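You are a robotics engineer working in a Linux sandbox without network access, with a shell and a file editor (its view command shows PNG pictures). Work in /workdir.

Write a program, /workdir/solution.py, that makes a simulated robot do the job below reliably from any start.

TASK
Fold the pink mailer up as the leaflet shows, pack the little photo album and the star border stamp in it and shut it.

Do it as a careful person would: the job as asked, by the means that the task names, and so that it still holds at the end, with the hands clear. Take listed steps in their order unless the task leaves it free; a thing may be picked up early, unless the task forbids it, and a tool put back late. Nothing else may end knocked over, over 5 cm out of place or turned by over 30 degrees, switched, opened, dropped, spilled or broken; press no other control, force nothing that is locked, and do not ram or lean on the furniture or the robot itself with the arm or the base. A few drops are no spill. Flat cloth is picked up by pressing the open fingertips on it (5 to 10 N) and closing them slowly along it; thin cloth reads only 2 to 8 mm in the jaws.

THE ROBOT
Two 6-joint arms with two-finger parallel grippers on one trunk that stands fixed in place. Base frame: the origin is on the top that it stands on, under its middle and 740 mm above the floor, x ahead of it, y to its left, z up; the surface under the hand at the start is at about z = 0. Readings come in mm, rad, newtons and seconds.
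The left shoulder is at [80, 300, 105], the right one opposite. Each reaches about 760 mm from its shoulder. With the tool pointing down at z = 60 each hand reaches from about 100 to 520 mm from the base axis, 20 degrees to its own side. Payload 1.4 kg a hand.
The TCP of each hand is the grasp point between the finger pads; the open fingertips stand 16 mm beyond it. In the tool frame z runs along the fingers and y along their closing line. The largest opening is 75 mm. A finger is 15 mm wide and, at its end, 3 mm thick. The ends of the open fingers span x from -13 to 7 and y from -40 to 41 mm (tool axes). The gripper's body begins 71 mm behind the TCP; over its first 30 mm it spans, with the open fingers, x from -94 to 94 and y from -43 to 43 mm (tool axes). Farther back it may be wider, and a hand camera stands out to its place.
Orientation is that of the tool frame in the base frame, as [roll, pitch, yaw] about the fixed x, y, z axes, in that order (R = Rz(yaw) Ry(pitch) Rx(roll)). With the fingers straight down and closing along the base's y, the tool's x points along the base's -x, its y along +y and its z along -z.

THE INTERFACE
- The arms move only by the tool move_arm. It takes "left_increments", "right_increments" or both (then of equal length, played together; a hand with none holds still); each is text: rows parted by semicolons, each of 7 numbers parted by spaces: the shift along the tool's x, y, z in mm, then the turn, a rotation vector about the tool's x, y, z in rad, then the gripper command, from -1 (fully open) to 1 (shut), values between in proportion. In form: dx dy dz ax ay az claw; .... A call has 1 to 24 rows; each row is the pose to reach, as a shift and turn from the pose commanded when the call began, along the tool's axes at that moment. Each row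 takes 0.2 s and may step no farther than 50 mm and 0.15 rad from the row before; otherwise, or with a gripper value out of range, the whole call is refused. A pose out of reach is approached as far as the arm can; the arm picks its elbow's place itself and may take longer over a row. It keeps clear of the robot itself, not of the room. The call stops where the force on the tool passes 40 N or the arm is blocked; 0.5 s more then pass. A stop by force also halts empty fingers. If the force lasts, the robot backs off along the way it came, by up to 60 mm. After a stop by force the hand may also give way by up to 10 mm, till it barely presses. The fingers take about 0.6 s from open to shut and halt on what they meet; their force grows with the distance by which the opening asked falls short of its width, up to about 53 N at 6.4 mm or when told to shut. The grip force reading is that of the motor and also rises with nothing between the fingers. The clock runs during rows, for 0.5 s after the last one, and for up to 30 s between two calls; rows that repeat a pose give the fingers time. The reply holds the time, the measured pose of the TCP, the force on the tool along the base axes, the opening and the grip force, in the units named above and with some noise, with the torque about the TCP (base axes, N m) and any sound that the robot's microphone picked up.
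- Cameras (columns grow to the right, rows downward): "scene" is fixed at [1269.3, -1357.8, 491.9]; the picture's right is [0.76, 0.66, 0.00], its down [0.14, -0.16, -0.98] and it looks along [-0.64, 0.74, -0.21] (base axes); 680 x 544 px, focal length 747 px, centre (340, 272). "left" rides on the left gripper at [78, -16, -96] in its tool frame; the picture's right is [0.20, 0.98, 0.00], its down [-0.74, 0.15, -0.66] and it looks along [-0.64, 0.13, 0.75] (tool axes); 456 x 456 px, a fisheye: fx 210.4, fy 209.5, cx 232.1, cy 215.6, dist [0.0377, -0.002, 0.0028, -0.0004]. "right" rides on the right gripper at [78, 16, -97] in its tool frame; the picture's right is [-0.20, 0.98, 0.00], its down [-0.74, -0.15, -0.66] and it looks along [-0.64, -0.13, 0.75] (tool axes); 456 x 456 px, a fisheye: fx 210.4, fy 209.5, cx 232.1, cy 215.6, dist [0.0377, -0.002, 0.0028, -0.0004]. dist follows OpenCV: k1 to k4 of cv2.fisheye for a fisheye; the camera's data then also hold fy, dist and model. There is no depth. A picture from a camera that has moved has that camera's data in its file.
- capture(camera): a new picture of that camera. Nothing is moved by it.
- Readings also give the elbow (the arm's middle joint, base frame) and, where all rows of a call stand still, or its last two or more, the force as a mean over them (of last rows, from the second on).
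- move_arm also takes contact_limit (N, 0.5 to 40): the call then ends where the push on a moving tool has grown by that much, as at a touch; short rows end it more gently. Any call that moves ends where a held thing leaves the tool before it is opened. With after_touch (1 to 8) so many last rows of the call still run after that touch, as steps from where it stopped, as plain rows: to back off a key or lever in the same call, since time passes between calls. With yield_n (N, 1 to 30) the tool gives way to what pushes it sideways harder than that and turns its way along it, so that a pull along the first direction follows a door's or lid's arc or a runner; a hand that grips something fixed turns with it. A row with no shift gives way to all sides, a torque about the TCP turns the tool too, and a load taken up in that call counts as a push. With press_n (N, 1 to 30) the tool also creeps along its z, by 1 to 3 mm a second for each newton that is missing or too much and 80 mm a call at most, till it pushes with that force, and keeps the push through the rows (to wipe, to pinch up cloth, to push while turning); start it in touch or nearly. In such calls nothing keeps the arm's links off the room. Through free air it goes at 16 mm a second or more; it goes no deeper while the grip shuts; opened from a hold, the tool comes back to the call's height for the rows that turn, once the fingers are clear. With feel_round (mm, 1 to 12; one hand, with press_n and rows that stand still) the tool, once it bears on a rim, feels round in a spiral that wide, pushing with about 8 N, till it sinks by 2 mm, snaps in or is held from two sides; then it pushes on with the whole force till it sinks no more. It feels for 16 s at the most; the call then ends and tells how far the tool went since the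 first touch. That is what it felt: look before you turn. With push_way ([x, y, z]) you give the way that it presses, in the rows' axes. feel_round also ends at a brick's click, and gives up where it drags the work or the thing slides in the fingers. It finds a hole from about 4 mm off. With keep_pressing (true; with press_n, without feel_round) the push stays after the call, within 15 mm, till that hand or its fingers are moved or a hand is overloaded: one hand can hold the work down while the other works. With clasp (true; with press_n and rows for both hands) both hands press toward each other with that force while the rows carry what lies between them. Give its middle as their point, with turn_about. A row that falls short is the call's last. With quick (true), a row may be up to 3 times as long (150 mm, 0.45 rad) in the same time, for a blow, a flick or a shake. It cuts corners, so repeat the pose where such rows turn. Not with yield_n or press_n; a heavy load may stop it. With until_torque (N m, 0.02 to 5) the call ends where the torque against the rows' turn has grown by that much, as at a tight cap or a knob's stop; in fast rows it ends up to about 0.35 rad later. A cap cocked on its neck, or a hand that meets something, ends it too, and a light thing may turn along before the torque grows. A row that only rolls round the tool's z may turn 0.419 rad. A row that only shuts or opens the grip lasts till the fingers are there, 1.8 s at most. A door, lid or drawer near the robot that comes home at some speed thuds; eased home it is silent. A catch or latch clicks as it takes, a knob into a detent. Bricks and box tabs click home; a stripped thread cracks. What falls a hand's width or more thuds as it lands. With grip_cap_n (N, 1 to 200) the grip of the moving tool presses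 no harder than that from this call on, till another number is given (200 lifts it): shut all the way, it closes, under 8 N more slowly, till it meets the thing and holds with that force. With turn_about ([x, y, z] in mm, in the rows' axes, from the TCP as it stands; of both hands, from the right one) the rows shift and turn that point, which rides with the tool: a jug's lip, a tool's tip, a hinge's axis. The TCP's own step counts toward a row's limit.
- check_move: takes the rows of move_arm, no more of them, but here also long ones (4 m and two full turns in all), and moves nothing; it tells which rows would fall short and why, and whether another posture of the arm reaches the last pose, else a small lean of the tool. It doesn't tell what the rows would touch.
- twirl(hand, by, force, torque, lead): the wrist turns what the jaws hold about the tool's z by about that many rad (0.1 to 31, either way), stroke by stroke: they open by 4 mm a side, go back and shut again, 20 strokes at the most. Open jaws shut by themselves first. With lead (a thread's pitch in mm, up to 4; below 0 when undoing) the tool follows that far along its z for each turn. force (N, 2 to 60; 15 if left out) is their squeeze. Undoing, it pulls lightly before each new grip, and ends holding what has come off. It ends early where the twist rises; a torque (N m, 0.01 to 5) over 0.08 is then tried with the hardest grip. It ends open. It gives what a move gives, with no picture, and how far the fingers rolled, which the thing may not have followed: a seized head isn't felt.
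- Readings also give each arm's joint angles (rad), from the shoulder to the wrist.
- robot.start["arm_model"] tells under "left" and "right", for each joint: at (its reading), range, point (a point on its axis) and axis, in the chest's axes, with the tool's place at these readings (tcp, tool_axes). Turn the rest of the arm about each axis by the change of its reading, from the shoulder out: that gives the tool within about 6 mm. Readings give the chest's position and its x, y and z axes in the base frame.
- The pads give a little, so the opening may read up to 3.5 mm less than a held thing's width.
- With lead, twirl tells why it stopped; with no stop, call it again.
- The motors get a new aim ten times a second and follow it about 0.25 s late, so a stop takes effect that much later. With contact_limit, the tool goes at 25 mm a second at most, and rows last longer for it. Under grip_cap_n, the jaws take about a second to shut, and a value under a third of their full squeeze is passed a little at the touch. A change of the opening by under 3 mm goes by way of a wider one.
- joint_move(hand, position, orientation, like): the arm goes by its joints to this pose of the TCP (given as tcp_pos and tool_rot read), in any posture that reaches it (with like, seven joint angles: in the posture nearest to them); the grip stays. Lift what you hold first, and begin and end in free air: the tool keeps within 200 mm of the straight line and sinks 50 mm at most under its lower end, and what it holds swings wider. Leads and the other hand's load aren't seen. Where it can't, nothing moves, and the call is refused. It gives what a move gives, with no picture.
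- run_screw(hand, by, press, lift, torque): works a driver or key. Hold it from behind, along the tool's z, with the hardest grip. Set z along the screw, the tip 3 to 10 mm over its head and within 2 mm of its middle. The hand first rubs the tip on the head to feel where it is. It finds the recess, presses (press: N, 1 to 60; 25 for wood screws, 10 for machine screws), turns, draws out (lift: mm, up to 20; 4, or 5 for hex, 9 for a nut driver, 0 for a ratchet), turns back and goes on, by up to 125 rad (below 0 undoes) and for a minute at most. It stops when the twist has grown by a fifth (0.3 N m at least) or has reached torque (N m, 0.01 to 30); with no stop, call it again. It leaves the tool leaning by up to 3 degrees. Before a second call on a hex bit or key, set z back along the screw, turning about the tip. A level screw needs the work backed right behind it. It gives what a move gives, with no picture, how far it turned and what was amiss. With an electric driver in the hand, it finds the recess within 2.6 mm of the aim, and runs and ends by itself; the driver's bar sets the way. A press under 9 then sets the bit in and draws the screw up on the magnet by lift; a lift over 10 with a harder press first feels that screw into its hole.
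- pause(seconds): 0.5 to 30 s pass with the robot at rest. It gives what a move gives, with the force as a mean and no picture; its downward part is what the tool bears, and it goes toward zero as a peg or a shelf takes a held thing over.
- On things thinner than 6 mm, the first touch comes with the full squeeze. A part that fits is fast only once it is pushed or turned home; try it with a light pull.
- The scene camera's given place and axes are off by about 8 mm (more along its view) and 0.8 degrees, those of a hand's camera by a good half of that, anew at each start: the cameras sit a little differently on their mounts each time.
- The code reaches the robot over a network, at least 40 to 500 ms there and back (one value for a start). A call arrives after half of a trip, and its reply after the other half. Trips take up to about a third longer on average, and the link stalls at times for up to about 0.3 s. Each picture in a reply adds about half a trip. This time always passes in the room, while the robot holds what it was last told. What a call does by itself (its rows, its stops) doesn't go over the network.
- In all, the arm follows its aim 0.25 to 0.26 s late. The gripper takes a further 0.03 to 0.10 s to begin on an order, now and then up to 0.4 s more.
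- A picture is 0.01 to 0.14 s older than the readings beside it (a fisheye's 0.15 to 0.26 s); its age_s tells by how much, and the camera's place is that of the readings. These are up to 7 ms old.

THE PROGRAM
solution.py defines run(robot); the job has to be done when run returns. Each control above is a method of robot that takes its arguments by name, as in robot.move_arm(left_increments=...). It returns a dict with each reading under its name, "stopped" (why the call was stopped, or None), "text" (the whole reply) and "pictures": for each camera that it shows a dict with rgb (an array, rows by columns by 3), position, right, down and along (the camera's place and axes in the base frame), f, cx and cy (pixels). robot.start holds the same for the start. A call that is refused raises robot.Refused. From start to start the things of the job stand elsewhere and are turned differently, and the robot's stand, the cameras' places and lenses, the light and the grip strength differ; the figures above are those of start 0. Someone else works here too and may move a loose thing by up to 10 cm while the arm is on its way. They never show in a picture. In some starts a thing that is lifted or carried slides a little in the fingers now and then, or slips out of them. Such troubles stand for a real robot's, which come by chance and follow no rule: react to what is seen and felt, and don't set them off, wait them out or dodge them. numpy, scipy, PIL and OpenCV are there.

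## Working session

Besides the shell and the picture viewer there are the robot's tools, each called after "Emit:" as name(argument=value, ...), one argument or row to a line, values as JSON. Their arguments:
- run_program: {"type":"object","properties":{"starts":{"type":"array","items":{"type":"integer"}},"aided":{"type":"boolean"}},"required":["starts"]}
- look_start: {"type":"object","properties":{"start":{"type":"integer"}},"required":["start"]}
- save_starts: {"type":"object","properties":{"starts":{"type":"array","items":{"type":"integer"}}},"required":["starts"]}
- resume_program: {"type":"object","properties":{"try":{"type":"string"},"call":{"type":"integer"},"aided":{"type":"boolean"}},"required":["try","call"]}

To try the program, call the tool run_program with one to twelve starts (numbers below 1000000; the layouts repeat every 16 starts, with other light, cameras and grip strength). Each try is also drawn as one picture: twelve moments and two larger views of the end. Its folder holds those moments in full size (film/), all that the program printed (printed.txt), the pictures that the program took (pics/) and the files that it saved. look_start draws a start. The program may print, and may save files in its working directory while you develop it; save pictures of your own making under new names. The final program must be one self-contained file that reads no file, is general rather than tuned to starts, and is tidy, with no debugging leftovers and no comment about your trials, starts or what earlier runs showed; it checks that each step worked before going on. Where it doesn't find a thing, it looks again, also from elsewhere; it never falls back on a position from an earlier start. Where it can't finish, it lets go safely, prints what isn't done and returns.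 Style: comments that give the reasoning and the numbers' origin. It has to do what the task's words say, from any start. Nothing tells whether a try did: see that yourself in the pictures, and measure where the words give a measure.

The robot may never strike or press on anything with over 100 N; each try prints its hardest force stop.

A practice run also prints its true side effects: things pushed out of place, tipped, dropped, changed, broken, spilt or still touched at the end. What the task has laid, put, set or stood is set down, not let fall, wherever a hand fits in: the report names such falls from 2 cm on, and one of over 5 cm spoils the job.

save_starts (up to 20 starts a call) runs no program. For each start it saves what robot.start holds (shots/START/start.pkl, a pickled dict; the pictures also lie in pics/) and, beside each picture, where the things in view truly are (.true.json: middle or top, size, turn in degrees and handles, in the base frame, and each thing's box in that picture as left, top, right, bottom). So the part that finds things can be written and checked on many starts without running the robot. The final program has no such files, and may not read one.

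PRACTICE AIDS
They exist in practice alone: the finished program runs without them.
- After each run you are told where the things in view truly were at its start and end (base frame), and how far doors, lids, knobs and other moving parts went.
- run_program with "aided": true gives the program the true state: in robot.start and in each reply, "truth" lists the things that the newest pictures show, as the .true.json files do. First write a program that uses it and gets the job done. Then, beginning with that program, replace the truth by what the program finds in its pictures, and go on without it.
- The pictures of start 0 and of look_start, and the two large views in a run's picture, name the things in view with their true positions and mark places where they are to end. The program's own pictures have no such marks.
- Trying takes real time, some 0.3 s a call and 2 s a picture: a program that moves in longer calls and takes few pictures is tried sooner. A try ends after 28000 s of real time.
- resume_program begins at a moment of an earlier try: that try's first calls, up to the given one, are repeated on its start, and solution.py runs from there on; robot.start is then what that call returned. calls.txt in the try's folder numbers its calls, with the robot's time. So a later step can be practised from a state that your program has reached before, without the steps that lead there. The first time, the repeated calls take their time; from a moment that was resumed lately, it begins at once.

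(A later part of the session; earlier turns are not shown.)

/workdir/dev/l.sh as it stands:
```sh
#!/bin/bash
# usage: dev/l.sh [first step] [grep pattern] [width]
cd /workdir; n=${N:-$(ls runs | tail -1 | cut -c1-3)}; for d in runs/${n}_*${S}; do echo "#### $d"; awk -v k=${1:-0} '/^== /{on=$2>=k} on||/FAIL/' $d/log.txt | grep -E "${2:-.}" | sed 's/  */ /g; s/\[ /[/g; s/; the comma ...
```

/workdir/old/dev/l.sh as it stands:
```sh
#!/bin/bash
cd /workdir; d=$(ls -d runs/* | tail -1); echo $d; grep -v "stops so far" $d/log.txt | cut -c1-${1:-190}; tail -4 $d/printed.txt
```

Emit:
run_program(
  starts=[32,37,42,34,43,45,35,36],
  aided=true,
)

```text
start 32: the program ran to its end; ended at 924 s after 431 calls; force stops 1, the hardest at 40 N; side effects: none; picture: runs/058_start32/film.png
truly, at the start (base frame, mm): pink mailer middle [248.0, -33.0, 2.0], turned 71.0 degrees; little photo album middle [157.0, -425.0, 10.0], turned -87.0 degrees; pink mailer inside top [244.0, -32.0, 3.0], turned 71.0 degrees; star border stamp middle [177.0, 250.0, 11.0], turned 84.0 degrees; pink mailer right inner wall middle [310.0, 146.0, 2.0], turned to 0.0 degrees (shut 90.0, open 0.0); pink mailer right wall top middle [298.0, 113.0, 2.0], turned to 0.0 degrees (shut 90.0, open 0.0); pink mailer right outer wall middle [287.0, 80.0, 2.0], turned to -0.0 degrees (shut 90.0, open 0.0); pink mailer right front ear middle [366.0, 42.0, 2.0], turned to -0.0 degrees (shut 90.0, open 0.0); pink mailer right back ear middle [202.0, 99.0, 2.0], turned to 0.0 degrees (shut 90.0, open 0.0); pink mailer right lid wing middle [115.0, 119.0, 2.0], turned to 0.0 degrees (shut 90.0, open 0.0); pink mailer left inner wall middle [186.0, -212.0, 2.0], turned to 0.0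 degrees (shut 90.0, open 0.0); folded cream baby top middle [-149.0, -787.0, 34.0], turned 91.0 degrees; folded blue baby top middle [-154.0, -788.0, 14.0], turned 89.0 degrees; pink mailer front wall middle [331.0, -62.0, 2.0], turned to 0.0 degrees (shut 90.0, open 0.0); cream keepsake tray middle [-152.0, -790.0, 13.0], turned 90.0 degrees; pink mailer left wall top middle [197.0, -179.0, 2.0], turned to 0.0 degrees (shut 90.0, open 0.0)
truly, at the end (base frame, mm): pink mailer middle [282.0, 1.0, 2.0], turned 89.0 degrees; little photo album middle [157.0, -425.0, 10.0], turned -87.0 degrees; star border stamp middle [249.0, 291.0, 11.0], turned 180.0 degrees; pink mailer right inner wall middle [284.0, 142.0, 56.0], turned to 18.7 degrees (shut 90.0, open 0.0); pink mailer right wall top middle [284.0, 150.0, 23.0], turned to 69.5 degrees (shut 90.0, open 0.0); pink mailer right lid wing middle [217.0, 102.0, 119.0], turned to 0.3 degrees (shut 90.0, open 0.0); pink mailer left lid wing middle [215.0, -98.0, 119.0], turned to 0.9 degrees (shut 90.0, open 0.0); pink mailer left wall top middle [281.0, -84.0, 65.0], turned to 86.7 degrees (shut 90.0, open 0.0); pink mailer right outer wall middle [284.0, 120.0, 11.0], turned to 16.4 degrees (shut 90.0, open 0.0); pink mailer left outer wall middle [281.0, -87.0, 33.0], turned to 89.5 degrees (shut 90.0, open 0.0); pink mailer right front ear middle [316.0, 87.0, 32.0], turned to 87.1 degrees (shut 90.0, open 0.0); pink mailer left inner wall middle [281.0, -80.0, 34.0], turned to 92.6 degrees (shut 90.0, open 0.0); pink mailer right back ear middle [250.0, 88.0, 34.0], turned to 86.9 degrees (shut 90.0, open 0.0); pink mailer left back ear middle [247.0, -83.0, 34.0], turned to 89.5 degrees (shut 90.0, open 0.0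); pink mailer lid middle [216.0, 2.0, 119.0], turned to -0.7 degrees (shut 90.0, open 0.0); pink mailer tuck flap middle [208.0, 2.0, 201.0], turned to 0.0 degrees (shut 90.0, open 0.0)
truly, parts that move: pink mailer right inner wall turns from 90 (shut) to 0 (open) degrees: 0 at the start, -13.7 to 109.9 on the way, 18.7 at the end; pink mailer right wall top turns from 90 (shut) to 0 (open) degrees: 0 at the start, -0.3 to 138 on the way, 69.5 at the end; pink mailer right outer wall turns from 90 (shut) to 0 (open) degrees: -0 at the start, -0 to 90.4 on the way, 16.4 at the end; pink mailer right front ear turns from 90 (shut) to 0 (open) degrees: -0 at the start, -0 to 147 on the way, 87.1 at the end; pink mailer right back ear turns from 90 (shut) to 0 (open) degrees: 0 at the start, -27.8 to 147.7 on the way, 86.9 at the end; pink mailer right lid wing turns from 90 (shut) to 0 (open) degrees: 0 at the start, 0 to 0.5 on the way, 0.3 at the end; pink mailer left inner wall turns from 90 (shut) to 0 (open) degrees: 0 at the start, 0 to 108.6 on the way, 92.6 at the end; pink mailer front wall turns from 90 (shut) to 0 (open) degrees: 0 at the start, -3.6 to 108.1 on the way, 88.5 at the end
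Trouble: a move was cut short (stopped in row 5 (right hand): the force on the tool passed its limit at 40 N (the readings are from after the stop)).
Trouble: the tabs haven't clicked.
Trouble: the tabs haven't clicked.
Trouble: the tabs haven't clicked.
Trouble: the tabs haven't clicked.

start 37: the program ran to its end; ended at 899 s after 449 calls; force stops 0; side effects: none; picture: runs/058_start37/film.png
truly, at the start (base frame, mm): pink mailer middle [170.0, 29.0, 2.0], turned 101.0 degrees; little photo album middle [253.0, -409.0, 10.0], turned 131.0 degrees; pink mailer inside top [167.0, 28.0, 3.0], turned 101.0 degrees; star border stamp middle [274.0, 353.0, 11.0], turned -29.0 degrees; pink mailer right front ear middle [235.0, 153.0, 2.0], turned to -0.0 degrees (shut 90.0, open 0.0); pink mailer right inner wall middle [135.0, 215.0, 2.0], turned to 0.0 degrees (shut 90.0, open 0.0); pink mailer right wall top middle [141.0, 181.0, 2.0], turned to 0.0 degrees (shut 90.0, open 0.0); pink mailer front wall middle [257.0, 45.0, 2.0], turned to 0.0 degrees (shut 90.0, open 0.0); pink mailer right outer wall middle [148.0, 147.0, 2.0], turned to -0.0 degrees (shut 90.0, open 0.0); pink mailer left inner wall middle [206.0, -157.0, 2.0], turned to 0.0 degrees (shut 90.0, open 0.0); pink mailer left wall top middle [200.0, -123.0, 2.0], turned to 0.0 degrees (shut 90.0, open 0.0); pink mailer right back ear middle [65.0, 121.0, 2.0], turned to 0.0 degrees (shut 90.0, open 0.0); pink mailer left front ear middle [276.0, -63.0, 2.0], turned to -0.0 degrees (shut 90.0, open 0.0); pink mailer left outer wall middle [193.0, -89.0, 2.0], turned to -0.0 degrees (shut 90.0, open 0.0); pink mailer left back ear middle [106.0, -95.0, 2.0], turned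 to 0.0 degrees (shut 90.0, open 0.0); pink mailer back wall middle [84.0, 12.0, 2.0], turned to -0.0 degrees (shut 90.0, open 0.0)
truly, at the end (base frame, mm): pink mailer middle [290.0, -4.0, 2.0], turned 73.0 degrees; little photo album middle [290.0, -2.0, 13.0], turned -107.0 degrees; star border stamp middle [290.0, -5.0, 34.0], turned -107.0 degrees; pink mailer right wall top middle [314.0, 77.0, 65.0], turned to 89.3 degrees (shut 90.0, open 0.0); pink mailer left wall top middle [266.0, -86.0, 65.0], turned to 80.6 degrees (shut 90.0, open 0.0); pink mailer right outer wall middle [315.0, 80.0, 33.0], turned to 89.6 degrees (shut 90.0, open 0.0); pink mailer right inner wall middle [313.0, 74.0, 34.0], turned to 90.0 degrees (shut 90.0, open 0.0); pink mailer right lid wing middle [311.0, 69.0, 39.0], turned to 92.4 degrees (shut 90.0, open 0.0); pink mailer left outer wall middle [265.0, -89.0, 33.0], turned to 89.6 degrees (shut 90.0, open 0.0); pink mailer left inner wall middle [267.0, -82.0, 35.0], turned to 98.6 degrees (shut 90.0, open 0.0); pink mailer left lid wing middle [267.0, -75.0, 39.0], turned to 96.8 degrees (shut 90.0, open 0.0); pink mailer front wall middle [345.0, -21.0, 33.0], turned to 89.0 degrees (shut 90.0, open 0.0); pink mailer tuck flap middle [341.0, -20.0, 32.0], turned to 88.1 degrees (shut 90.0, open 0.0); pink mailer lid middle [289.0, -4.0, 62.0], turned to 91.5 degrees (shut 90.0, open 0.0); pink mailer back wall middle [236.0, 12.0, 33.0], turned to 90.9 degrees (shut 90.0, open 0.0)
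truly, parts that move: pink mailer right front ear turns from 90 (shut) to 0 (open) degrees: -0 at the start, -1 to 153.8 on the way, 89.5 at the end; pink mailer right inner wall turns from 90 (shut) to 0 (open) degrees: 0 at the start, 0 to 109.7 on the way, 90 at the end; pink mailer right wall top turns from 90 (shut) to 0 (open) degrees: 0 at the start, -0.4 to 99.1 on the way, 89.3 at the end; pink mailer front wall turns from 90 (shut) to 0 (open) degrees: 0 at the start, -4.4 to 107.8 on the way, 89 at the end; pink mailer right outer wall turns from 90 (shut) to 0 (open) degrees: -0 at the start, -0.3 to 90.4 on the way, 89.6 at the end; pink mailer left inner wall turns from 90 (shut) to 0 (open) degrees: 0 at the start, 0 to 107.3 on the way, 98.6 at the end; pink mailer left wall top turns from 90 (shut) to 0 (open) degrees: 0 at the start, 0 to 99.3 on the way, 80.6 at the end; pink mailer right back ear turns from 90 (shut) to 0 (open) degrees: 0 at the start, -37.5 to 148.1 on the way, 89.5 at the end

start 42: the program ran to its end; ended at 995 s after 501 calls; force stops 0; side effects: none; picture: runs/058_start42/film.png
truly, at the start (base frame, mm): pink mailer middle [304.0, -202.0, 2.0], turned 99.0 degrees; little photo album middle [218.0, -629.0, 10.0], turned -162.0 degrees; pink mailer inside top [300.0, -203.0, 3.0], turned 99.0 degrees; star border stamp middle [324.0, 240.0, 11.0], turned 154.0 degrees; pink mailer left front ear middle [406.0, -298.0, 2.0], turned to -0.0 degrees (shut 90.0, open 0.0); pink mailer left outer wall middle [322.0, -321.0, 2.0], turned to -0.0 degrees (shut 90.0, open 0.0); pink mailer left wall top middle [327.0, -355.0, 2.0], turned to 0.0 degrees (shut 90.0, open 0.0); pink mailer front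 wall middle [390.0, -189.0, 2.0], turned to 0.0 degrees (shut 90.0, open 0.0); pink mailer left inner wall middle [332.0, -389.0, 2.0], turned to 0.0 degrees (shut 90.0, open 0.0); pink mailer left back ear middle [234.0, -324.0, 2.0], turned to 0.0 degrees (shut 90.0, open 0.0); pink mailer back wall middle [217.0, -215.0, 2.0], turned to -0.0 degrees (shut 90.0, open 0.0); pink mailer right front ear middle [373.0, -80.0, 2.0], turned to -0.0 degrees (shut 90.0, open 0.0); pink mailer right outer wall middle [286.0, -83.0, 2.0], turned to -0.0 degrees (shut 90.0, open 0.0); pink mailer left lid wing middle [146.0, -327.0, 2.0], turned to 0.0 degrees (shut 90.0, open 0.0); pink mailer right back ear middle [202.0, -106.0, 2.0], turned to 0.0 degrees (shut 90.0, open 0.0); pink mailer right wall top middle [281.0, -49.0, 2.0], turned to 0.0 degrees (shut 90.0, open 0.0)
truly, at the end (base frame, mm): pink mailer middle [259.0, 7.0, 2.0], turned 75.0 degrees; little photo album middle [256.0, 9.0, 13.0], turned -106.0 degrees; star border stamp middle [259.0, 4.0, 34.0], turned 75.0 degrees; pink mailer right wall top middle [282.0, 89.0, 65.0], turned to 88.9 degrees (shut 90.0, open 0.0); pink mailer right outer wall middle [283.0, 92.0, 33.0], turned to 89.6 degrees (shut 90.0, open 0.0); pink mailer left wall top middle [237.0, -76.0, 65.0], turned to 88.3 degrees (shut 90.0, open 0.0); pink mailer right inner wall middle [281.0, 85.0, 34.0], turned to 90.5 degrees (shut 90.0, open 0.0); pink mailer right lid wing middle [278.0, 80.0, 39.0], turned to 93.5 degrees (shut 90.0, open 0.0); pink mailer left outer wall middle [236.0, -79.0, 33.0], turned to 89.6 degrees (shut 90.0, open 0.0); pink mailer left inner wall middle [238.0, -72.0, 34.0], turned to 91.0 degrees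 (shut 90.0, open 0.0); pink mailer left lid wing middle [239.0, -66.0, 39.0], turned to 93.2 degrees (shut 90.0, open 0.0); pink mailer lid middle [259.0, 7.0, 62.0], turned to 91.2 degrees (shut 90.0, open 0.0); pink mailer front wall middle [316.0, -9.0, 33.0], turned to 86.9 degrees (shut 90.0, open 0.0); pink mailer tuck flap middle [311.0, -8.0, 32.0], turned to 88.4 degrees (shut 90.0, open 0.0); pink mailer back wall middle [206.0, 21.0, 33.0], turned to 91.2 degrees (shut 90.0, open 0.0)
truly, parts that move: pink mailer left front ear turns from 90 (shut) to 0 (open) degrees: -0 at the start, -0 to 147 on the way, 89.5 at the end; pink mailer left outer wall turns from 90 (shut) to 0 (open) degrees: -0 at the start, -1.6 to 90.4 on the way, 89.6 at the end; pink mailer left wall top turns from 90 (shut) to 0 (open) degrees: 0 at the start, -0.1 to 99.3 on the way, 88.3 at the end; pink mailer front wall turns from 90 (shut) to 0 (open) degrees: 0 at the start, -4.6 to 108.5 on the way, 86.9 at the end; pink mailer left inner wall turns from 90 (shut) to 0 (open) degrees: 0 at the start, 0 to 109.4 on the way, 91 at the end; pink mailer left back ear turns from 90 (shut) to 0 (open) degrees: 0 at the start, -29.6 to 149.1 on the way, 89.5 at the end; pink mailer back wall turns from 90 (shut) to 0 (open) degrees: -0 at the start, -0.2 to 148.6 on the way, 91.2 at the end; pink mailer right front ear turns from 90 (shut) to 0 (open) degrees: -0 at the start, -0 to 151.5 on the way, 89.5 at the end

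start 34: the program ran to its end; ended at 883 s after 493 calls; force stops 0; side effects: none; picture: runs/058_start34/film.png
truly, at the start (base frame, mm): pink mailer middle [234.0, -24.0, 2.0], turned 107.0 degrees; little photo album middle [291.0, -365.0, 10.0], turned 150.0 degrees; pink mailer inside top [230.0, -25.0, 3.0], turned 107.0 degrees; star border stamp middle [289.0, 268.0, 11.0], turned 61.0 degrees; pink mailer left inner wall middle [290.0, -204.0, 2.0], turned to 0.0 degrees (shut 90.0, open 0.0); pink mailer left wall top middle [280.0, -171.0, 2.0], turned to 0.0 degrees (shut 90.0, open 0.0); pink mailer left front ear middle [349.0, -103.0, 2.0], turned to -0.0 degrees (shut 90.0, open 0.0); pink mailer left outer wall middle [270.0, -138.0, 2.0], turned to -0.0 degrees (shut 90.0, open 0.0); pink mailer right front ear middle [283.0, 107.0, 2.0], turned to -0.0 degrees (shut 90.0, open 0.0); pink mailer left back ear middle [184.0, -155.0, 2.0], turned to 0.0 degrees (shut 90.0, open 0.0); pink mailer right inner wall middle [177.0, 157.0, 2.0], turned to 0.0 degrees (shut 90.0, open 0.0); pink mailer right wall top middle [187.0, 124.0, 2.0], turned to 0.0 degrees (shut 90.0, open 0.0); pink mailer right outer wall middle [198.0, 91.0, 2.0], turned to -0.0 degrees (shut 90.0, open 0.0); pink mailer front wall middle [317.0, 3.0, 2.0], turned to 0.0 degrees (shut 90.0, open 0.0); pink mailer left lid wing middle [97.0, -172.0, 2.0], turned to 0.0 degrees (shut 90.0, open 0.0); pink mailer back wall middle [150.0, -50.0, 2.0], turned to -0.0 degrees (shut 90.0, open 0.0)
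truly, at the end (base frame, mm): pink mailer middle [289.0, -6.0, 2.0], turned 74.0 degrees; little photo album middle [287.0, -5.0, 13.0], turned -106.0 degrees; star border stamp middle [286.0, -9.0, 34.0], turned -107.0 degrees; pink mailer left wall top middle [265.0, -88.0, 65.0], turned to 83.5 degrees (shut 90.0, open 0.0); pink mailer right wall top middle [313.0, 76.0, 65.0], turned to 87.4 degrees (shut 90.0, open 0.0); pink mailer left outer wall middle [264.0, -91.0, 33.0], turned to 89.6 degrees (shut 90.0, open 0.0); pink mailer left inner wall middle [266.0, -84.0, 34.0], turned to 95.8 degrees (shut 90.0, open 0.0); pink mailer left lid wing middle [267.0, -78.0, 39.0], turned to 93.8 degrees (shut 90.0, open 0.0); pink mailer right outer wall middle [314.0, 79.0, 33.0], turned to 89.6 degrees (shut 90.0, open 0.0); pink mailer right inner wall middle [312.0, 72.0, 34.0], turned to 91.9 degrees (shut 90.0, open 0.0); pink mailer right lid wing middle [310.0, 66.0, 39.0], turned to 94.4 degrees (shut 90.0, open 0.0); pink mailer lid middle [289.0, -6.0, 62.0], turned to 91.2 degrees (shut 90.0, open 0.0); pink mailer front wall middle [346.0, -23.0, 33.0], turned to 85.8 degrees (shut 90.0, open 0.0); pink mailer tuck flap middle [341.0, -21.0, 32.0], turned to 88.3 degrees (shut 90.0, open 0.0); pink mailer back wall middle [236.0, 10.0, 33.0], turned to 91.2 degrees (shut 90.0, open 0.0)
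truly, parts that move: pink mailer left inner wall turns from 90 (shut) to 0 (open) degrees: 0 at the start, 0 to 113.2 on the way, 95.8 at the end; pink mailer left wall top turns from 90 (shut) to 0 (open) degrees: 0 at the start, 0 to 92.1 on the way, 83.5 at the end; pink mailer left front ear turns from 90 (shut) to 0 (open) degrees: -0 at the start, -0 to 151 on the way, 89.5 at the end; pink mailer left outer wall turns from 90 (shut) to 0 (open) degrees: -0 at the start, -2.1 to 90.4 on the way, 89.6 at the end; pink mailer right front ear turns from 90 (shut) to 0 (open) degrees: -0 at the start, -0 to 150.9 on the way, 89.5 at the end; pink mailer left back ear turns from 90 (shut) to 0 (open) degrees: 0 at the start, -36.3 to 147.9 on the way, 89.5 at the end; pink mailer right inner wall turns from 90 (shut) to 0 (open) degrees: 0 at the start, 0 to 106.9 on the way, 91.9 at the end; pink mailer right wall top turns from 90 (shut) to 0 (open) degrees: 0 at the start, -0.2 to 98.8 on the way, 87.4 at the end

start 43: the program ran to its end; ended at 827 s after 461 calls; force stops 0; side effects: none; picture: runs/058_start43/film.png
truly, at the start (base frame, mm): pink mailer middle [224.0, -24.0, 2.0], turned 68.0 degrees; little photo album middle [201.0, -413.0, 10.0], turned 134.0 degrees; pink mailer inside top [220.0, -22.0, 3.0], turned 68.0 degrees; star border stamp middle [283.0, 299.0, 11.0], turned 151.0 degrees; pink mailer right inner wall middle [295.0, 151.0, 2.0], turned to 0.0 degrees (shut 90.0, open 0.0); pink mailer right wall top middle [282.0, 120.0, 2.0], turned to 0.0 degrees (shut 90.0, open 0.0); pink mailer right outer wall middle [269.0, 87.0, 2.0], turned to -0.0 degrees (shut 90.0, open 0.0); pink mailer right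 front ear middle [345.0, 45.0, 2.0], turned to -0.0 degrees (shut 90.0, open 0.0); pink mailer right back ear middle [185.0, 111.0, 2.0], turned to 0.0 degrees (shut 90.0, open 0.0); pink mailer left inner wall middle [152.0, -199.0, 2.0], turned to 0.0 degrees (shut 90.0, open 0.0); pink mailer left wall top middle [165.0, -167.0, 2.0], turned to 0.0 degrees (shut 90.0, open 0.0); pink mailer left front ear middle [262.0, -158.0, 2.0], turned to -0.0 degrees (shut 90.0, open 0.0); pink mailer right lid wing middle [100.0, 135.0, 2.0], turned to 0.0 degrees (shut 90.0, open 0.0); pink mailer left outer wall middle [178.0, -135.0, 2.0], turned to -0.0 degrees (shut 90.0, open 0.0); pink mailer front wall middle [305.0, -57.0, 2.0], turned to 0.0 degrees (shut 90.0, open 0.0); pink mailer back wall middle [142.0, 10.0, 2.0], turned to -0.0 degrees (shut 90.0, open 0.0)
truly, at the end (base frame, mm): pink mailer middle [274.0, 3.0, 2.0], turned 74.0 degrees; little photo album middle [274.0, 4.0, 13.0], turned -106.0 degrees; star border stamp middle [273.0, 3.0, 34.0], turned 75.0 degrees; pink mailer right wall top middle [297.0, 85.0, 65.0], turned to 87.8 degrees (shut 90.0, open 0.0); pink mailer left wall top middle [252.0, -79.0, 64.0], turned to 92.3 degrees (shut 90.0, open 0.0); pink mailer right outer wall middle [298.0, 88.0, 33.0], turned to 89.6 degrees (shut 90.0, open 0.0); pink mailer right inner wall middle [296.0, 81.0, 34.0], turned to 91.5 degrees (shut 90.0, open 0.0); pink mailer left outer wall middle [251.0, -82.0, 33.0], turned to 89.6 degrees (shut 90.0, open 0.0); pink mailer right lid wing middle [293.0, 77.0, 39.0], turned to 92.0 degrees (shut 90.0, open 0.0); pink mailer left inner wall middle [253.0, -75.0, 33.0], turned to 87.0 degrees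 (shut 90.0, open 0.0); pink mailer left lid wing middle [253.0, -69.0, 39.0], turned to 94.8 degrees (shut 90.0, open 0.0); pink mailer front wall middle [330.0, -13.0, 33.0], turned to 87.1 degrees (shut 90.0, open 0.0); pink mailer tuck flap middle [326.0, -11.0, 32.0], turned to 87.7 degrees (shut 90.0, open 0.0); pink mailer lid middle [274.0, 3.0, 62.0], turned to 91.8 degrees (shut 90.0, open 0.0); pink mailer back wall middle [220.0, 18.0, 33.0], turned to 90.6 degrees (shut 90.0, open 0.0)
truly, parts that move: pink mailer right inner wall turns from 90 (shut) to 0 (open) degrees: 0 at the start, 0 to 111.3 on the way, 91.5 at the end; pink mailer right wall top turns from 90 (shut) to 0 (open) degrees: 0 at the start, -0.3 to 99.1 on the way, 87.8 at the end; pink mailer right outer wall turns from 90 (shut) to 0 (open) degrees: -0 at the start, -0.1 to 90.4 on the way, 89.6 at the end; pink mailer right front ear turns from 90 (shut) to 0 (open) degrees: -0 at the start, -0 to 150.3 on the way, 89.5 at the end; pink mailer right back ear turns from 90 (shut) to 0 (open) degrees: 0 at the start, -31.7 to 148.8 on the way, 89.5 at the end; pink mailer left inner wall turns from 90 (shut) to 0 (open) degrees: 0 at the start, 0 to 108.6 on the way, 87 at the end; pink mailer left wall top turns from 90 (shut) to 0 (open) degrees: 0 at the start, -0.1 to 99.3 on the way, 92.3 at the end; pink mailer left front ear turns from 90 (shut) to 0 (open) degrees: -0 at the start, -0 to 151.2 on the way, 89.5 at the end

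start 45: the program ran to its end; ended at 1113 s after 508 calls; force stops 0; side effects: none; picture: runs/058_start45/film.png
truly, at the start (base frame, mm): pink mailer middle [271.0, 178.0, 2.0], turned 76.0 degrees; little photo album middle [266.0, -150.0, 10.0], turned -7.0 degrees; pink mailer inside top [267.0, 179.0, 3.0], turned 76.0 degrees; star border stamp middle [58.0, 536.0, 11.0], turned -148.0 degrees; pink mailer right front ear middle [382.0, 264.0, 2.0], turned to -0.0 degrees (shut 90.0, open 0.0); pink mailer right wall top middle [308.0, 328.0, 2.0], turned to 0.0 degrees (shut 90.0, open 0.0); pink mailer right outer wall middle [300.0, 294.0, 2.0], turned to -0.0 degrees (shut 90.0, open 0.0); pink mailer right inner wall middle [316.0, 362.0, 2.0], turned to 0.0 degrees (shut 90.0, open 0.0); pink mailer front wall middle [356.0, 157.0, 2.0], turned to -0.0 degrees (shut 90.0, open 0.0); pink mailer right back ear middle [213.0, 305.0, 2.0], turned to 0.0 degrees (shut 90.0, open 0.0); pink mailer back wall middle [186.0, 199.0, 2.0], turned to -0.0 degrees (shut 90.0, open 0.0); pink mailer left front ear middle [329.0, 50.0, 2.0], turned to -0.0 degrees (shut 90.0, open 0.0); pink mailer right lid wing middle [125.0, 317.0, 2.0], turned to 0.0 degrees (shut 90.0, open 0.0); pink mailer left outer wall middle [243.0, 61.0, 2.0], turned to -0.0 degrees (shut 90.0, open 0.0); pink mailer lid middle [102.0, 219.0, 2.0], turned to -0.0 degrees (shut 90.0, open 0.0); pink mailer left back ear middle [161.0, 92.0, 2.0], turned to 0.0 degrees (shut 90.0, open 0.0)
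truly, at the end (base frame, mm): pink mailer middle [271.0, -6.0, 2.0], turned 71.0 degrees; little photo album middle [269.0, -7.0, 13.0], turned 71.0 degrees; star border stamp middle [270.0, -8.0, 34.0], turned 71.0 degrees; pink mailer right wall top middle [298.0, 74.0, 65.0], turned to 89.7 degrees (shut 90.0, open 0.0); pink mailer left wall top middle [244.0, -87.0, 65.0], turned to 84.9 degrees (shut 90.0, open 0.0); pink mailer left front ear middle [275.0, -97.0, 33.0], turned to 89.5 degrees (shut 90.0, open 0.0); pink mailer right outer wall middle [299.0, 78.0, 33.0], turned to 89.6 degrees (shut 90.0, open 0.0); pink mailer right lid wing middle [294.0, 65.0, 39.0], turned to 94.0 degrees (shut 90.0, open 0.0); pink mailer left outer wall middle [242.0, -90.0, 33.0], turned to 89.6 degrees (shut 90.0, open 0.0); pink mailer left inner wall middle [245.0, -83.0, 34.0], turned to 94.4 degrees (shut 90.0, open 0.0); pink mailer left lid wing middle [246.0, -77.0, 39.0], turned to 95.1 degrees (shut 90.0, open 0.0); pink mailer front wall middle [326.0, -25.0, 33.0], turned to 87.0 degrees (shut 90.0, open 0.0); pink mailer tuck flap middle [322.0, -24.0, 32.0], turned to 88.2 degrees (shut 90.0, open 0.0); pink mailer lid middle [270.0, -6.0, 62.0], turned to 91.3 degrees (shut 90.0, open 0.0); pink mailer back wall middle [218.0, 12.0, 33.0], turned to 91.0 degrees (shut 90.0, open 0.0)
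truly, parts that move: pink mailer right front ear turns from 90 (shut) to 0 (open) degrees: -0 at the start, -0 to 150.1 on the way, 89.5 at the end; pink mailer right wall top turns from 90 (shut) to 0 (open) degrees: 0 at the start, -0.3 to 99.3 on the way, 89.7 at the end; pink mailer right outer wall turns from 90 (shut) to 0 (open) degrees: -0 at the start, -0 to 90.4 on the way, 89.6 at the end; pink mailer right inner wall turns from 90 (shut) to 0 (open) degrees: 0 at the start, -0.1 to 108.9 on the way, 89.6 at the end; pink mailer front wall turns from 90 (shut) to 0 (open) degrees: -0 at the start, -5.1 to 106.4 on the way, 87 at the end; pink mailer right back ear turns from 90 (shut) to 0 (open) degrees: 0 at the start, -31.9 to 150.5 on the way, 89.5 at the end; pink mailer back wall turns from 90 (shut) to 0 (open) degrees: -0 at the start, -0.1 to 149.1 on the way, 91 at the end; pink mailer left front ear turns from 90 (shut) to 0 (open) degrees: -0 at the start, -0 to 148.9 on the way, 89.5 at the end

start 35: the program ran to its end; ended at 987 s after 557 calls; force stops 0; side effects: none; picture: runs/058_start35/film.png
truly, at the start (base frame, mm): pink mailer middle [232.0, 129.0, 2.0], turned 123.0 degrees; little photo album middle [251.0, -261.0, 10.0], turned 31.0 degrees; pink mailer inside top [228.0, 126.0, 3.0], turned 123.0 degrees; star border stamp middle [209.0, 427.0, 11.0], turned 45.0 degrees; pink mailer right inner wall middle [130.0, 288.0, 2.0], turned to 0.0 degrees (shut 90.0, open 0.0); pink mailer left inner wall middle [334.0, -31.0, 2.0], turned to 0.0 degrees (shut 90.0, open 0.0); pink mailer right front ear middle [245.0, 268.0, 2.0], turned to -0.0 degrees (shut 90.0, open 0.0); pink mailer right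 wall top middle [148.0, 259.0, 2.0], turned to 0.0 degrees (shut 90.0, open 0.0); pink mailer right outer wall middle [167.0, 230.0, 2.0], turned to -0.0 degrees (shut 90.0, open 0.0); pink mailer left wall top middle [315.0, -2.0, 2.0], turned to 0.0 degrees (shut 90.0, open 0.0); pink mailer left back ear middle [218.0, -11.0, 2.0], turned to 0.0 degrees (shut 90.0, open 0.0); pink mailer left outer wall middle [296.0, 28.0, 2.0], turned to -0.0 degrees (shut 90.0, open 0.0); pink mailer left lid wing middle [139.0, -50.0, 2.0], turned to 0.0 degrees (shut 90.0, open 0.0); pink mailer right back ear middle [99.0, 174.0, 2.0], turned to 0.0 degrees (shut 90.0, open 0.0); pink mailer front wall middle [306.0, 176.0, 2.0], turned to 0.0 degrees (shut 90.0, open 0.0); pink mailer left front ear middle [364.0, 83.0, 2.0], turned to -0.0 degrees (shut 90.0, open 0.0)
truly, at the end (base frame, mm): pink mailer middle [278.0, 10.0, 2.0], turned 72.0 degrees; little photo album middle [276.0, 9.0, 13.0], turned 71.0 degrees; star border stamp middle [276.0, 8.0, 34.0], turned -109.0 degrees; pink mailer right wall top middle [304.0, 91.0, 65.0], turned to 89.1 degrees (shut 90.0, open 0.0); pink mailer left wall top middle [252.0, -71.0, 65.0], turned to 87.4 degrees (shut 90.0, open 0.0); pink mailer right outer wall middle [305.0, 94.0, 33.0], turned to 89.6 degrees (shut 90.0, open 0.0); pink mailer right inner wall middle [302.0, 87.0, 34.0], turned to 90.2 degrees (shut 90.0, open 0.0); pink mailer right lid wing middle [300.0, 83.0, 39.0], turned to 91.3 degrees (shut 90.0, open 0.0); pink mailer left outer wall middle [251.0, -74.0, 33.0], turned to 89.6 degrees (shut 90.0, open 0.0); pink mailer left inner wall middle [253.0, -68.0, 34.0], turned to 92.0 degrees (shut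 90.0, open 0.0); pink mailer left lid wing middle [254.0, -62.0, 39.0], turned to 93.7 degrees (shut 90.0, open 0.0); pink mailer lid middle [277.0, 10.0, 62.0], turned to 91.2 degrees (shut 90.0, open 0.0); pink mailer front wall middle [332.0, -8.0, 33.0], turned to 87.8 degrees (shut 90.0, open 0.0); pink mailer tuck flap middle [329.0, -6.0, 32.0], turned to 88.4 degrees (shut 90.0, open 0.0); pink mailer back wall middle [224.0, 27.0, 33.0], turned to 91.2 degrees (shut 90.0, open 0.0)
truly, parts that move: pink mailer right inner wall turns from 90 (shut) to 0 (open) degrees: 0 at the start, 0 to 111.6 on the way, 90.2 at the end; pink mailer left inner wall turns from 90 (shut) to 0 (open) degrees: 0 at the start, 0 to 111.7 on the way, 92 at the end; pink mailer right front ear turns from 90 (shut) to 0 (open) degrees: -0 at the start, -0 to 151.7 on the way, 89.5 at the end; pink mailer right wall top turns from 90 (shut) to 0 (open) degrees: 0 at the start, -0.3 to 98.6 on the way, 89.1 at the end; pink mailer right outer wall turns from 90 (shut) to 0 (open) degrees: -0 at the start, -0 to 90.4 on the way, 89.6 at the end; pink mailer left wall top turns from 90 (shut) to 0 (open) degrees: 0 at the start, 0 to 99.2 on the way, 87.4 at the end; pink mailer left back ear turns from 90 (shut) to 0 (open) degrees: 0 at the start, -34.8 to 147.4 on the way, 89.5 at the end; pink mailer left outer wall turns from 90 (shut) to 0 (open) degrees: -0 at the start, -1.6 to 90.4 on the way, 89.6 at the end
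Trouble: the album isn't between the fingers.
Trouble: the stamp isn't between the fingers.

start 36: the program ran to its end; ended at 412 s after 252 calls; force stops 0; side effects: none; picture: runs/058_start36/film.png
truly, at the start (base frame, mm): pink mailer middle [256.0, 240.0, 2.0], turned 93.0 degrees; little photo album middle [266.0, -198.0, 10.0], turned 48.0 degrees; pink mailer inside top [252.0, 240.0, 3.0], turned 93.0 degrees; star border stamp middle [156.0, 486.0, 11.0], turned 178.0 degrees; pink mailer front wall middle [343.0, 245.0, 2.0], turned to 0.0 degrees (shut 90.0, open 0.0); pink mailer right front ear middle [336.0, 355.0, 2.0], turned to -0.0 degrees (shut 90.0, open 0.0); pink mailer right outer wall middle [248.0, 360.0, 2.0], turned to -0.0 degrees (shut 90.0, open 0.0); pink mailer left front ear middle [349.0, 135.0, 2.0], turned to -0.0 degrees (shut 90.0, open 0.0); pink mailer right wall top middle [246.0, 394.0, 2.0], turned to 0.0 degrees (shut 90.0, open 0.0); pink mailer right inner wall middle [244.0, 429.0, 2.0], turned to 0.0 degrees (shut 90.0, open 0.0); pink mailer left outer wall middle [263.0, 120.0, 2.0], turned to -0.0 degrees (shut 90.0, open 0.0); pink mailer back wall middle [168.0, 235.0, 2.0], turned to -0.0 degrees (shut 90.0, open 0.0); pink mailer right back ear middle [163.0, 344.0, 2.0], turned to 0.0 degrees (shut 90.0, open 0.0); pink mailer left wall top middle [265.0, 85.0, 2.0], turned to 0.0 degrees (shut 90.0, open 0.0); pink mailer left inner wall middle [267.0, 51.0, 2.0], turned to 0.0 degrees (shut 90.0, open 0.0); pink mailer left back ear middle [176.0, 125.0, 2.0], turned to 0.0 degrees (shut 90.0, open 0.0)
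truly, at the end (base frame, mm): pink mailer middle [302.0, -3.0, 2.0], turned 87.0 degrees; little photo album middle [238.0, -299.0, 10.0], turned -1.0 degrees; pink mailer inside top [298.0, -3.0, 3.0], turned 87.0 degrees; star border stamp middle [156.0, 486.0, 11.0], turned 178.0 degrees; pink mailer left lid wing middle [198.0, -98.0, 112.0], turned to 0.5 degrees (shut 90.0, open 0.0); pink mailer right inner wall middle [311.0, 186.0, 2.0], turned to 0.1 degrees (shut 90.0, open 0.0); pink mailer left back ear middle [229.0, -110.0, 30.0], turned to 0.5 degrees (shut 90.0, open 0.0); pink mailer right wall top middle [310.0, 152.0, 2.0], turned to -0.1 degrees (shut 90.0, open 0.0); pink mailer right outer wall middle [308.0, 117.0, 2.0], turned to -0.0 degrees (shut 90.0, open 0.0); pink mailer right back ear middle [240.0, 110.0, 30.0], turned to 0.1 degrees (shut 90.0, open 0.0); pink mailer lid middle [203.0, 2.0, 111.0], turned to 0.2 degrees (shut 90.0, open 0.0); pink mailer right lid wing middle [208.0, 102.0, 112.0], turned to 0.2 degrees (shut 90.0, open 0.0); pink mailer left wall top middle [294.0, -158.0, 2.0], turned to -0.0 degrees (shut 90.0, open 0.0); pink mailer right front ear middle [380.0, 103.0, 27.0], turned to 0.0 degrees (shut 90.0, open 0.0); pink mailer left inner wall middle [293.0, -192.0, 2.0], turned to -0.0 degrees (shut 90.0, open 0.0); pink mailer left outer wall middle [296.0, -123.0, 2.0], turned to 0.3 degrees (shut 90.0, open 0.0)
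truly, parts that move: pink mailer front wall turns from 90 (shut) to 0 (open) degrees: 0 at the start, -7.5 to 107.7 on the way, 58.3 at the end; pink mailer right front ear turns from 90 (shut) to 0 (open) degrees: -0 at the start, -0 to -0 on the way, 0 at the end; pink mailer right outer wall turns from 90 (shut) to 0 (open) degrees: -0 at the start, -0.1 to 1.6 on the way, -0 at the end; pink mailer left front ear turns from 90 (shut) to 0 (open) degrees: -0 at the start, -0 to 0.3 on the way, 0.2 at the end; pink mailer right wall top turns from 90 (shut) to 0 (open) degrees: 0 at the start, -0.1 to 0 on the way, -0.1 at the end; pink mailer right inner wall turns from 90 (shut) to 0 (open) degrees: 0 at the start, 0 to 0.1 on the way, 0.1 at the end; pink mailer left outer wall turns from 90 (shut) to 0 (open) degrees: -0 at the start, -1.9 to 0.5 on the way, 0.3 at the end; pink mailer back wall turns from 90 (shut) to 0 (open) degrees: -0 at the start, -0.1 to 137.6 on the way, 68.5 at the end
Trouble: a move was cut short (out of reach).
```

```bash
cd /workdir; S=t36 dev/l.sh 3 . 300 | tail -22; S=t32 dev/l.sh 3 . 200 | tail -52
```

```text
 [132] felt 6.1 l [9.1 23.2 4.1] err [-0.9 0.1 4.9] F [1.1 -0.8 14.4] gap 0.0
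 [166] felt 5.7 r [11 24.2 4.9] err [1 1 2.6] F [0.1 -1.3 5.9] gap 0.1
cal [251.1 14.9 -7.7] true [242 11 -9] n 28 miss [2 1 3 1 1 1 2 2 1 2 2 2 1 1 2 1 4 1 3 2 1 1 1 1 0 2 1 1] cam [0.2 -3.7 5.9] [7.4 -0.6 -6.7]
== 4 lift_front call 169 t=235
[172] fit l [253.1 16.5 -7.6] s 0.61 n 322 F=-1 | d [2 1.7 0 ] F=0
[181] fit l [254.9 18.3 -7.4] s 0.60 n 315 F=5 | d [1.9 1.4 -0.7] F=6
[190] fit l [248.1 20.7 -6.9] s 0.61 n 305 F=9 | d [1 1.9 -0.2] F=9
[200] fit l [244.4 22.7 -6.9] s 0.57 n 302 F=37 | d [1.3 1.9 -0.2] F=38
[210] fit l [242.2 26.7 -7 ] s 0.58 n 295 F=54 | d [2.2 1.9 -0.4] F=55
== 5 start_back call 210 t=332
[213] fit r [241.7 24 -7.2] s 0.73 n 348 F=53 | d [1.7 -0.9 -0.6] F=55
[219] fit l [362.2 -14.7 2.7] s 0.87 n 338 F=89 | d [2.2 3.5 -0.7] F=87
[233] fit r [312.4 -1.1 -2 ] s 0.82 n 338 B=69 F=58 | d [1.4 0.1 -0.4] B=68 F=58
== 6 crease_back call 233 t=389
[236] fit l [312.6 2.4 -2 ] s 0.85 n 336 B=69 F=58 be-=0 be+=1 | d [1.5 3.5 -0.4] B=68 F=58 be-=0 be+=0
 [243] felt 6.8 l [-10.8 182.2 5.1] err [-1.2 0.2 4.3] F [0.1 3.8 14.6] gap 69.5
[246] fit r [312.4 -1.4 -2.2] s 0.84 n 340 B=69 F=58 be-=1 be+=-0 | d [1.3 -0.2 -0.5] B=68 F=58 be-=0 be+=0
 [247] right hand out of reach, approached as far as the arm can: row 9 (row 9: the arm would meet the robot's body; short by 5.0 mm and 0.017 rad)
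 [249] right hand out of reach, approached as far as the arm can: row 4 (row 4: the arm would meet the robot's body; short by 26.0 mm and 0.0 rad)
FAIL Failed('a move was cut short (out of reach)') [('attempt', 1565), ('clear_hands', 1552), ('withdraw', 803)]
[252] end [302 -3 -3] B=68 F=58
Trouble: a move was cut short (out of reach).
 [171] stopped in row 4 (left hand): the held thing left the tool
[177] fit l [247.1 -10 -17.7] s 0.54 n 323 F=54 | d [1.3 0.5 -0.7] F=54
== 5 start_back call 177 t=316
[181] fit r [245.5 -11.9 -17.5] s 0.74 n 346 F=53 | d [-0.3 -1.4 -0.5] F=54
[187] fit l [362.9 -13.7 2.8] s 0.84 n 337 F=89 | d [1.1 1.9 -0.3] F=87
[201] fit r [313.8 -2.2 -1.8] s 0.81 n 329 B=69 F=59 | d [1 -1.7 0.2] B=68 F=59
== 6 crease_back call 201 t=378
[204] fit l [314.2 1.8 -1.7] s 0.80 n 336 B=68 F=59 be-=-0 be+=1 | d [1.4 2.4 0.2] B=68 F=59 be-=0 be+=0
 [211] felt 6.7 l [-11.1 182 5 ] err [-1.1 -0 4.3] F [2.5 3.7 13.4] gap 70.0
[214] fit r [314.1 -2.8 -2 ] s 0.81 n 336 B=68 F=59 be-=1 be+=-1 | d [1.3 -2.3 -0 ] B=68 F=59 be-=0 be+=0
[224] fit r [323.1 -0 0.9] s 0.74 n 367 B=88 F=58 be-=-13 be+=-30 | d [1.3 -1.5 -0.2] B=88 F=58 be-=-13 be+=-13
== 7 fold_ears right call 224 t=432
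[227] fit l [323 3.3 0.8] s 0.61 n 359 B=88 F=59 | d [1.2 1.8 -0.2] B=88 F=58
[234] fit r [279 -2.9 -0.5] s 0.74 n 361 B=84 F=89 be-=-13 fe-=0 | d [1.2 -1.3 -0.5] B=83 F=89 be-=-13 fe-=-0
[245] fit r [281.4 -1.8 -1.3] s 0.76 n 374 B=83 F=90 be-=87 fe-=89 | d [1.6 -1.3 -0.3] B=83 F=90 be-=87 fe-=89
== 8 fold_side right call 245 t=495
[247] fit r [281.6 -2 -1.3] s 0.76 n 373 B=83 F=90 in-=-2 out-=-1 top-=-2 | d [1.8 -1.5 -0.4] B=83 F=90 in-=-0 out-=0 top-=-0
[249] lift_side r [9 239 10] F [-1 0 0] g0 [280 -1 -1] B=83 F=90 be-=87 be+=-13 fe-=89 w-=1
[251] lift_side l [54 67 36] F [-1 -1 -1] g2 [276 2 -1] tilt 8 F=82 out+=2 top+=1
[253] lift_side r [8 205 10] F [0 -1 1] g0 [277 2 -1] tilt 8 
[255] lift_side l [53 64 17] F [1 -0 12] g2 [277 1 -1] F=88 in-=4 out-=8 out+=1 top-=4
[257] lift_side r [1 226 119] F [-0 -0 -1] g0 [276 2 -2] in-=1 top-=1
[260] fit r [276.9 0.7 -2.1] s 0.74 n 384 B=83 F=88 in-=5 out-=27 top-=-2 | d [1.1 -1.8 -0.2] B=82 F=88 in-=1 out-=28 top-=1
 [269] heard: click, click
[278] fit r [276.4 1.3 -2.2] s 0.73 n 334 B=87 F=88 | d [1.6 -1.1 -0.2] B=87 F=88
== 9 fold_ears left call 278 t=566
[279] fit r [276.4 1.3 -2.2] s 0.73 n 334 B=87 F=88 | d [1.6 -1.2 -0.2] B=87 F=88
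[285] fit l [278.5 4.3 -2.1] s 0.72 n 320 B=87 F=89 be+=-13 fe+=0 | d [1.7 1.8 -0.2] B=87 F=89 be+=-13 fe+=0
[296] fit l [279.6 2 -1.5] s 0.76 n 336 B=87 F=89 be+=88 fe+=87 | d [1.8 1.6 -0.6] B=87 F=89 be+=88 fe+=87
== 10 fold_side left call 296 t=623
[298] fit l [278.5 1.7 -1.7] s 0.79 n 335 B=87 F=89 in+=15 out+=-2 top+=-5 | d [0.7 1.3 0.3] B=87 F=89 in+=1 out+=0 top+=1
[300] lift_side l [10 239 10] F [0 -0 1] g0 [278 0 -2] B=87 be-=90 be+=88 fe+=87 in-=92 out-=90 top-=87
[302] lift_side r [56 53 46] F [2 -1 0] g3 [276 -3 -1] tilt 5 
[304] lift_side l [9 204 9] F [0 0 1] g0 [276 -3 -1] tilt 5 
[306] lift_side r [55 50 37] F [1 -0 12] g3 [277 -2 -1] in+=4 out+=8 top+=4
[308] lift_side l [1 225 120] F [-0 1 -1] g0 [276 -3 -1] in+=1 top+=1
[311] fit l [277.1 -0.5 -1.3] s 0.79 n 348 B=87 F=89 in+=9 out+=27 top+=-5 | d [1.3 2.1 -0.3] B=87 F=88 in+=1 out+=8 top+=1
 [317] stopped in row 5 (right hand): the force on the tool passed its limit at 40 N (the readings are from after the stop)
[325] fit r [276.4 -2.8 -1.7] s 0.61 n 311 B=87 F=87 | d [-0.4 -1.3 0.3] B=86 F=88
[331] fit l [276.7 -0.4 -1.6] s 0.46 n 290 B=87 F=89 in+=4 out+=58 top+=-0 | d [-0.1 2.2 -0.6] B=86 F=89 in+=58 out+=50 top+=52
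[351] fit r [277.6 -2 -2 ] s 0.55 n 317 B=87 F=88 | d [0.8 -0.4 -0 ] B=88 F=88
[357] fit l [278.8 1.2 -2 ] s 0.59 n 349 B=87 F=89 in+=62 out+=95 top+=20 | d [1 1.7 -0 ] B=88 F=89 in+=21 out+=16 top+=72
[377] fit r [278.3 -1 -2.7] s 0.49 n 286 B=87 F=86 | d [-1.5 -0.5 0.3] B=86 F=89
[383] fit l [278.6 1.6 -2.6] s 0.53 n 354 B=87 F=89 in+=-3 out+=94 top+=76 | d [-0.2 2.1 0.3] B=86 F=90 in+=20 out+=17 top+=71
[403] fit r [278.6 -0.5 -3.3] s 0.41 n 313 B=87 F=86 | d [-2.2 -1 0.7] B=86 F=89
[410] fit l [277.9 2.3 -0.7] s 0.53 n 337 B=87 F=89 in+=76 out+=92 top+=0 | d [-2 0.9 -0.7] B=86 F=89 in+=19 out+=17 top+=70
FAIL Failed("the tabs haven't clicked") [('attempt', 1561), ('fold_side', 1392), ('lock_side', 1377)]
[431] end [282 1 -1] B=86 F=88 be+=87 fe+=87 in+=19 out+=16 top+=70
Trouble: the tabs haven't clicked.
Trouble: the tabs haven't clicked.
Trouble: the tabs haven't clicked.
Trouble: the tabs haven't clicked.
```

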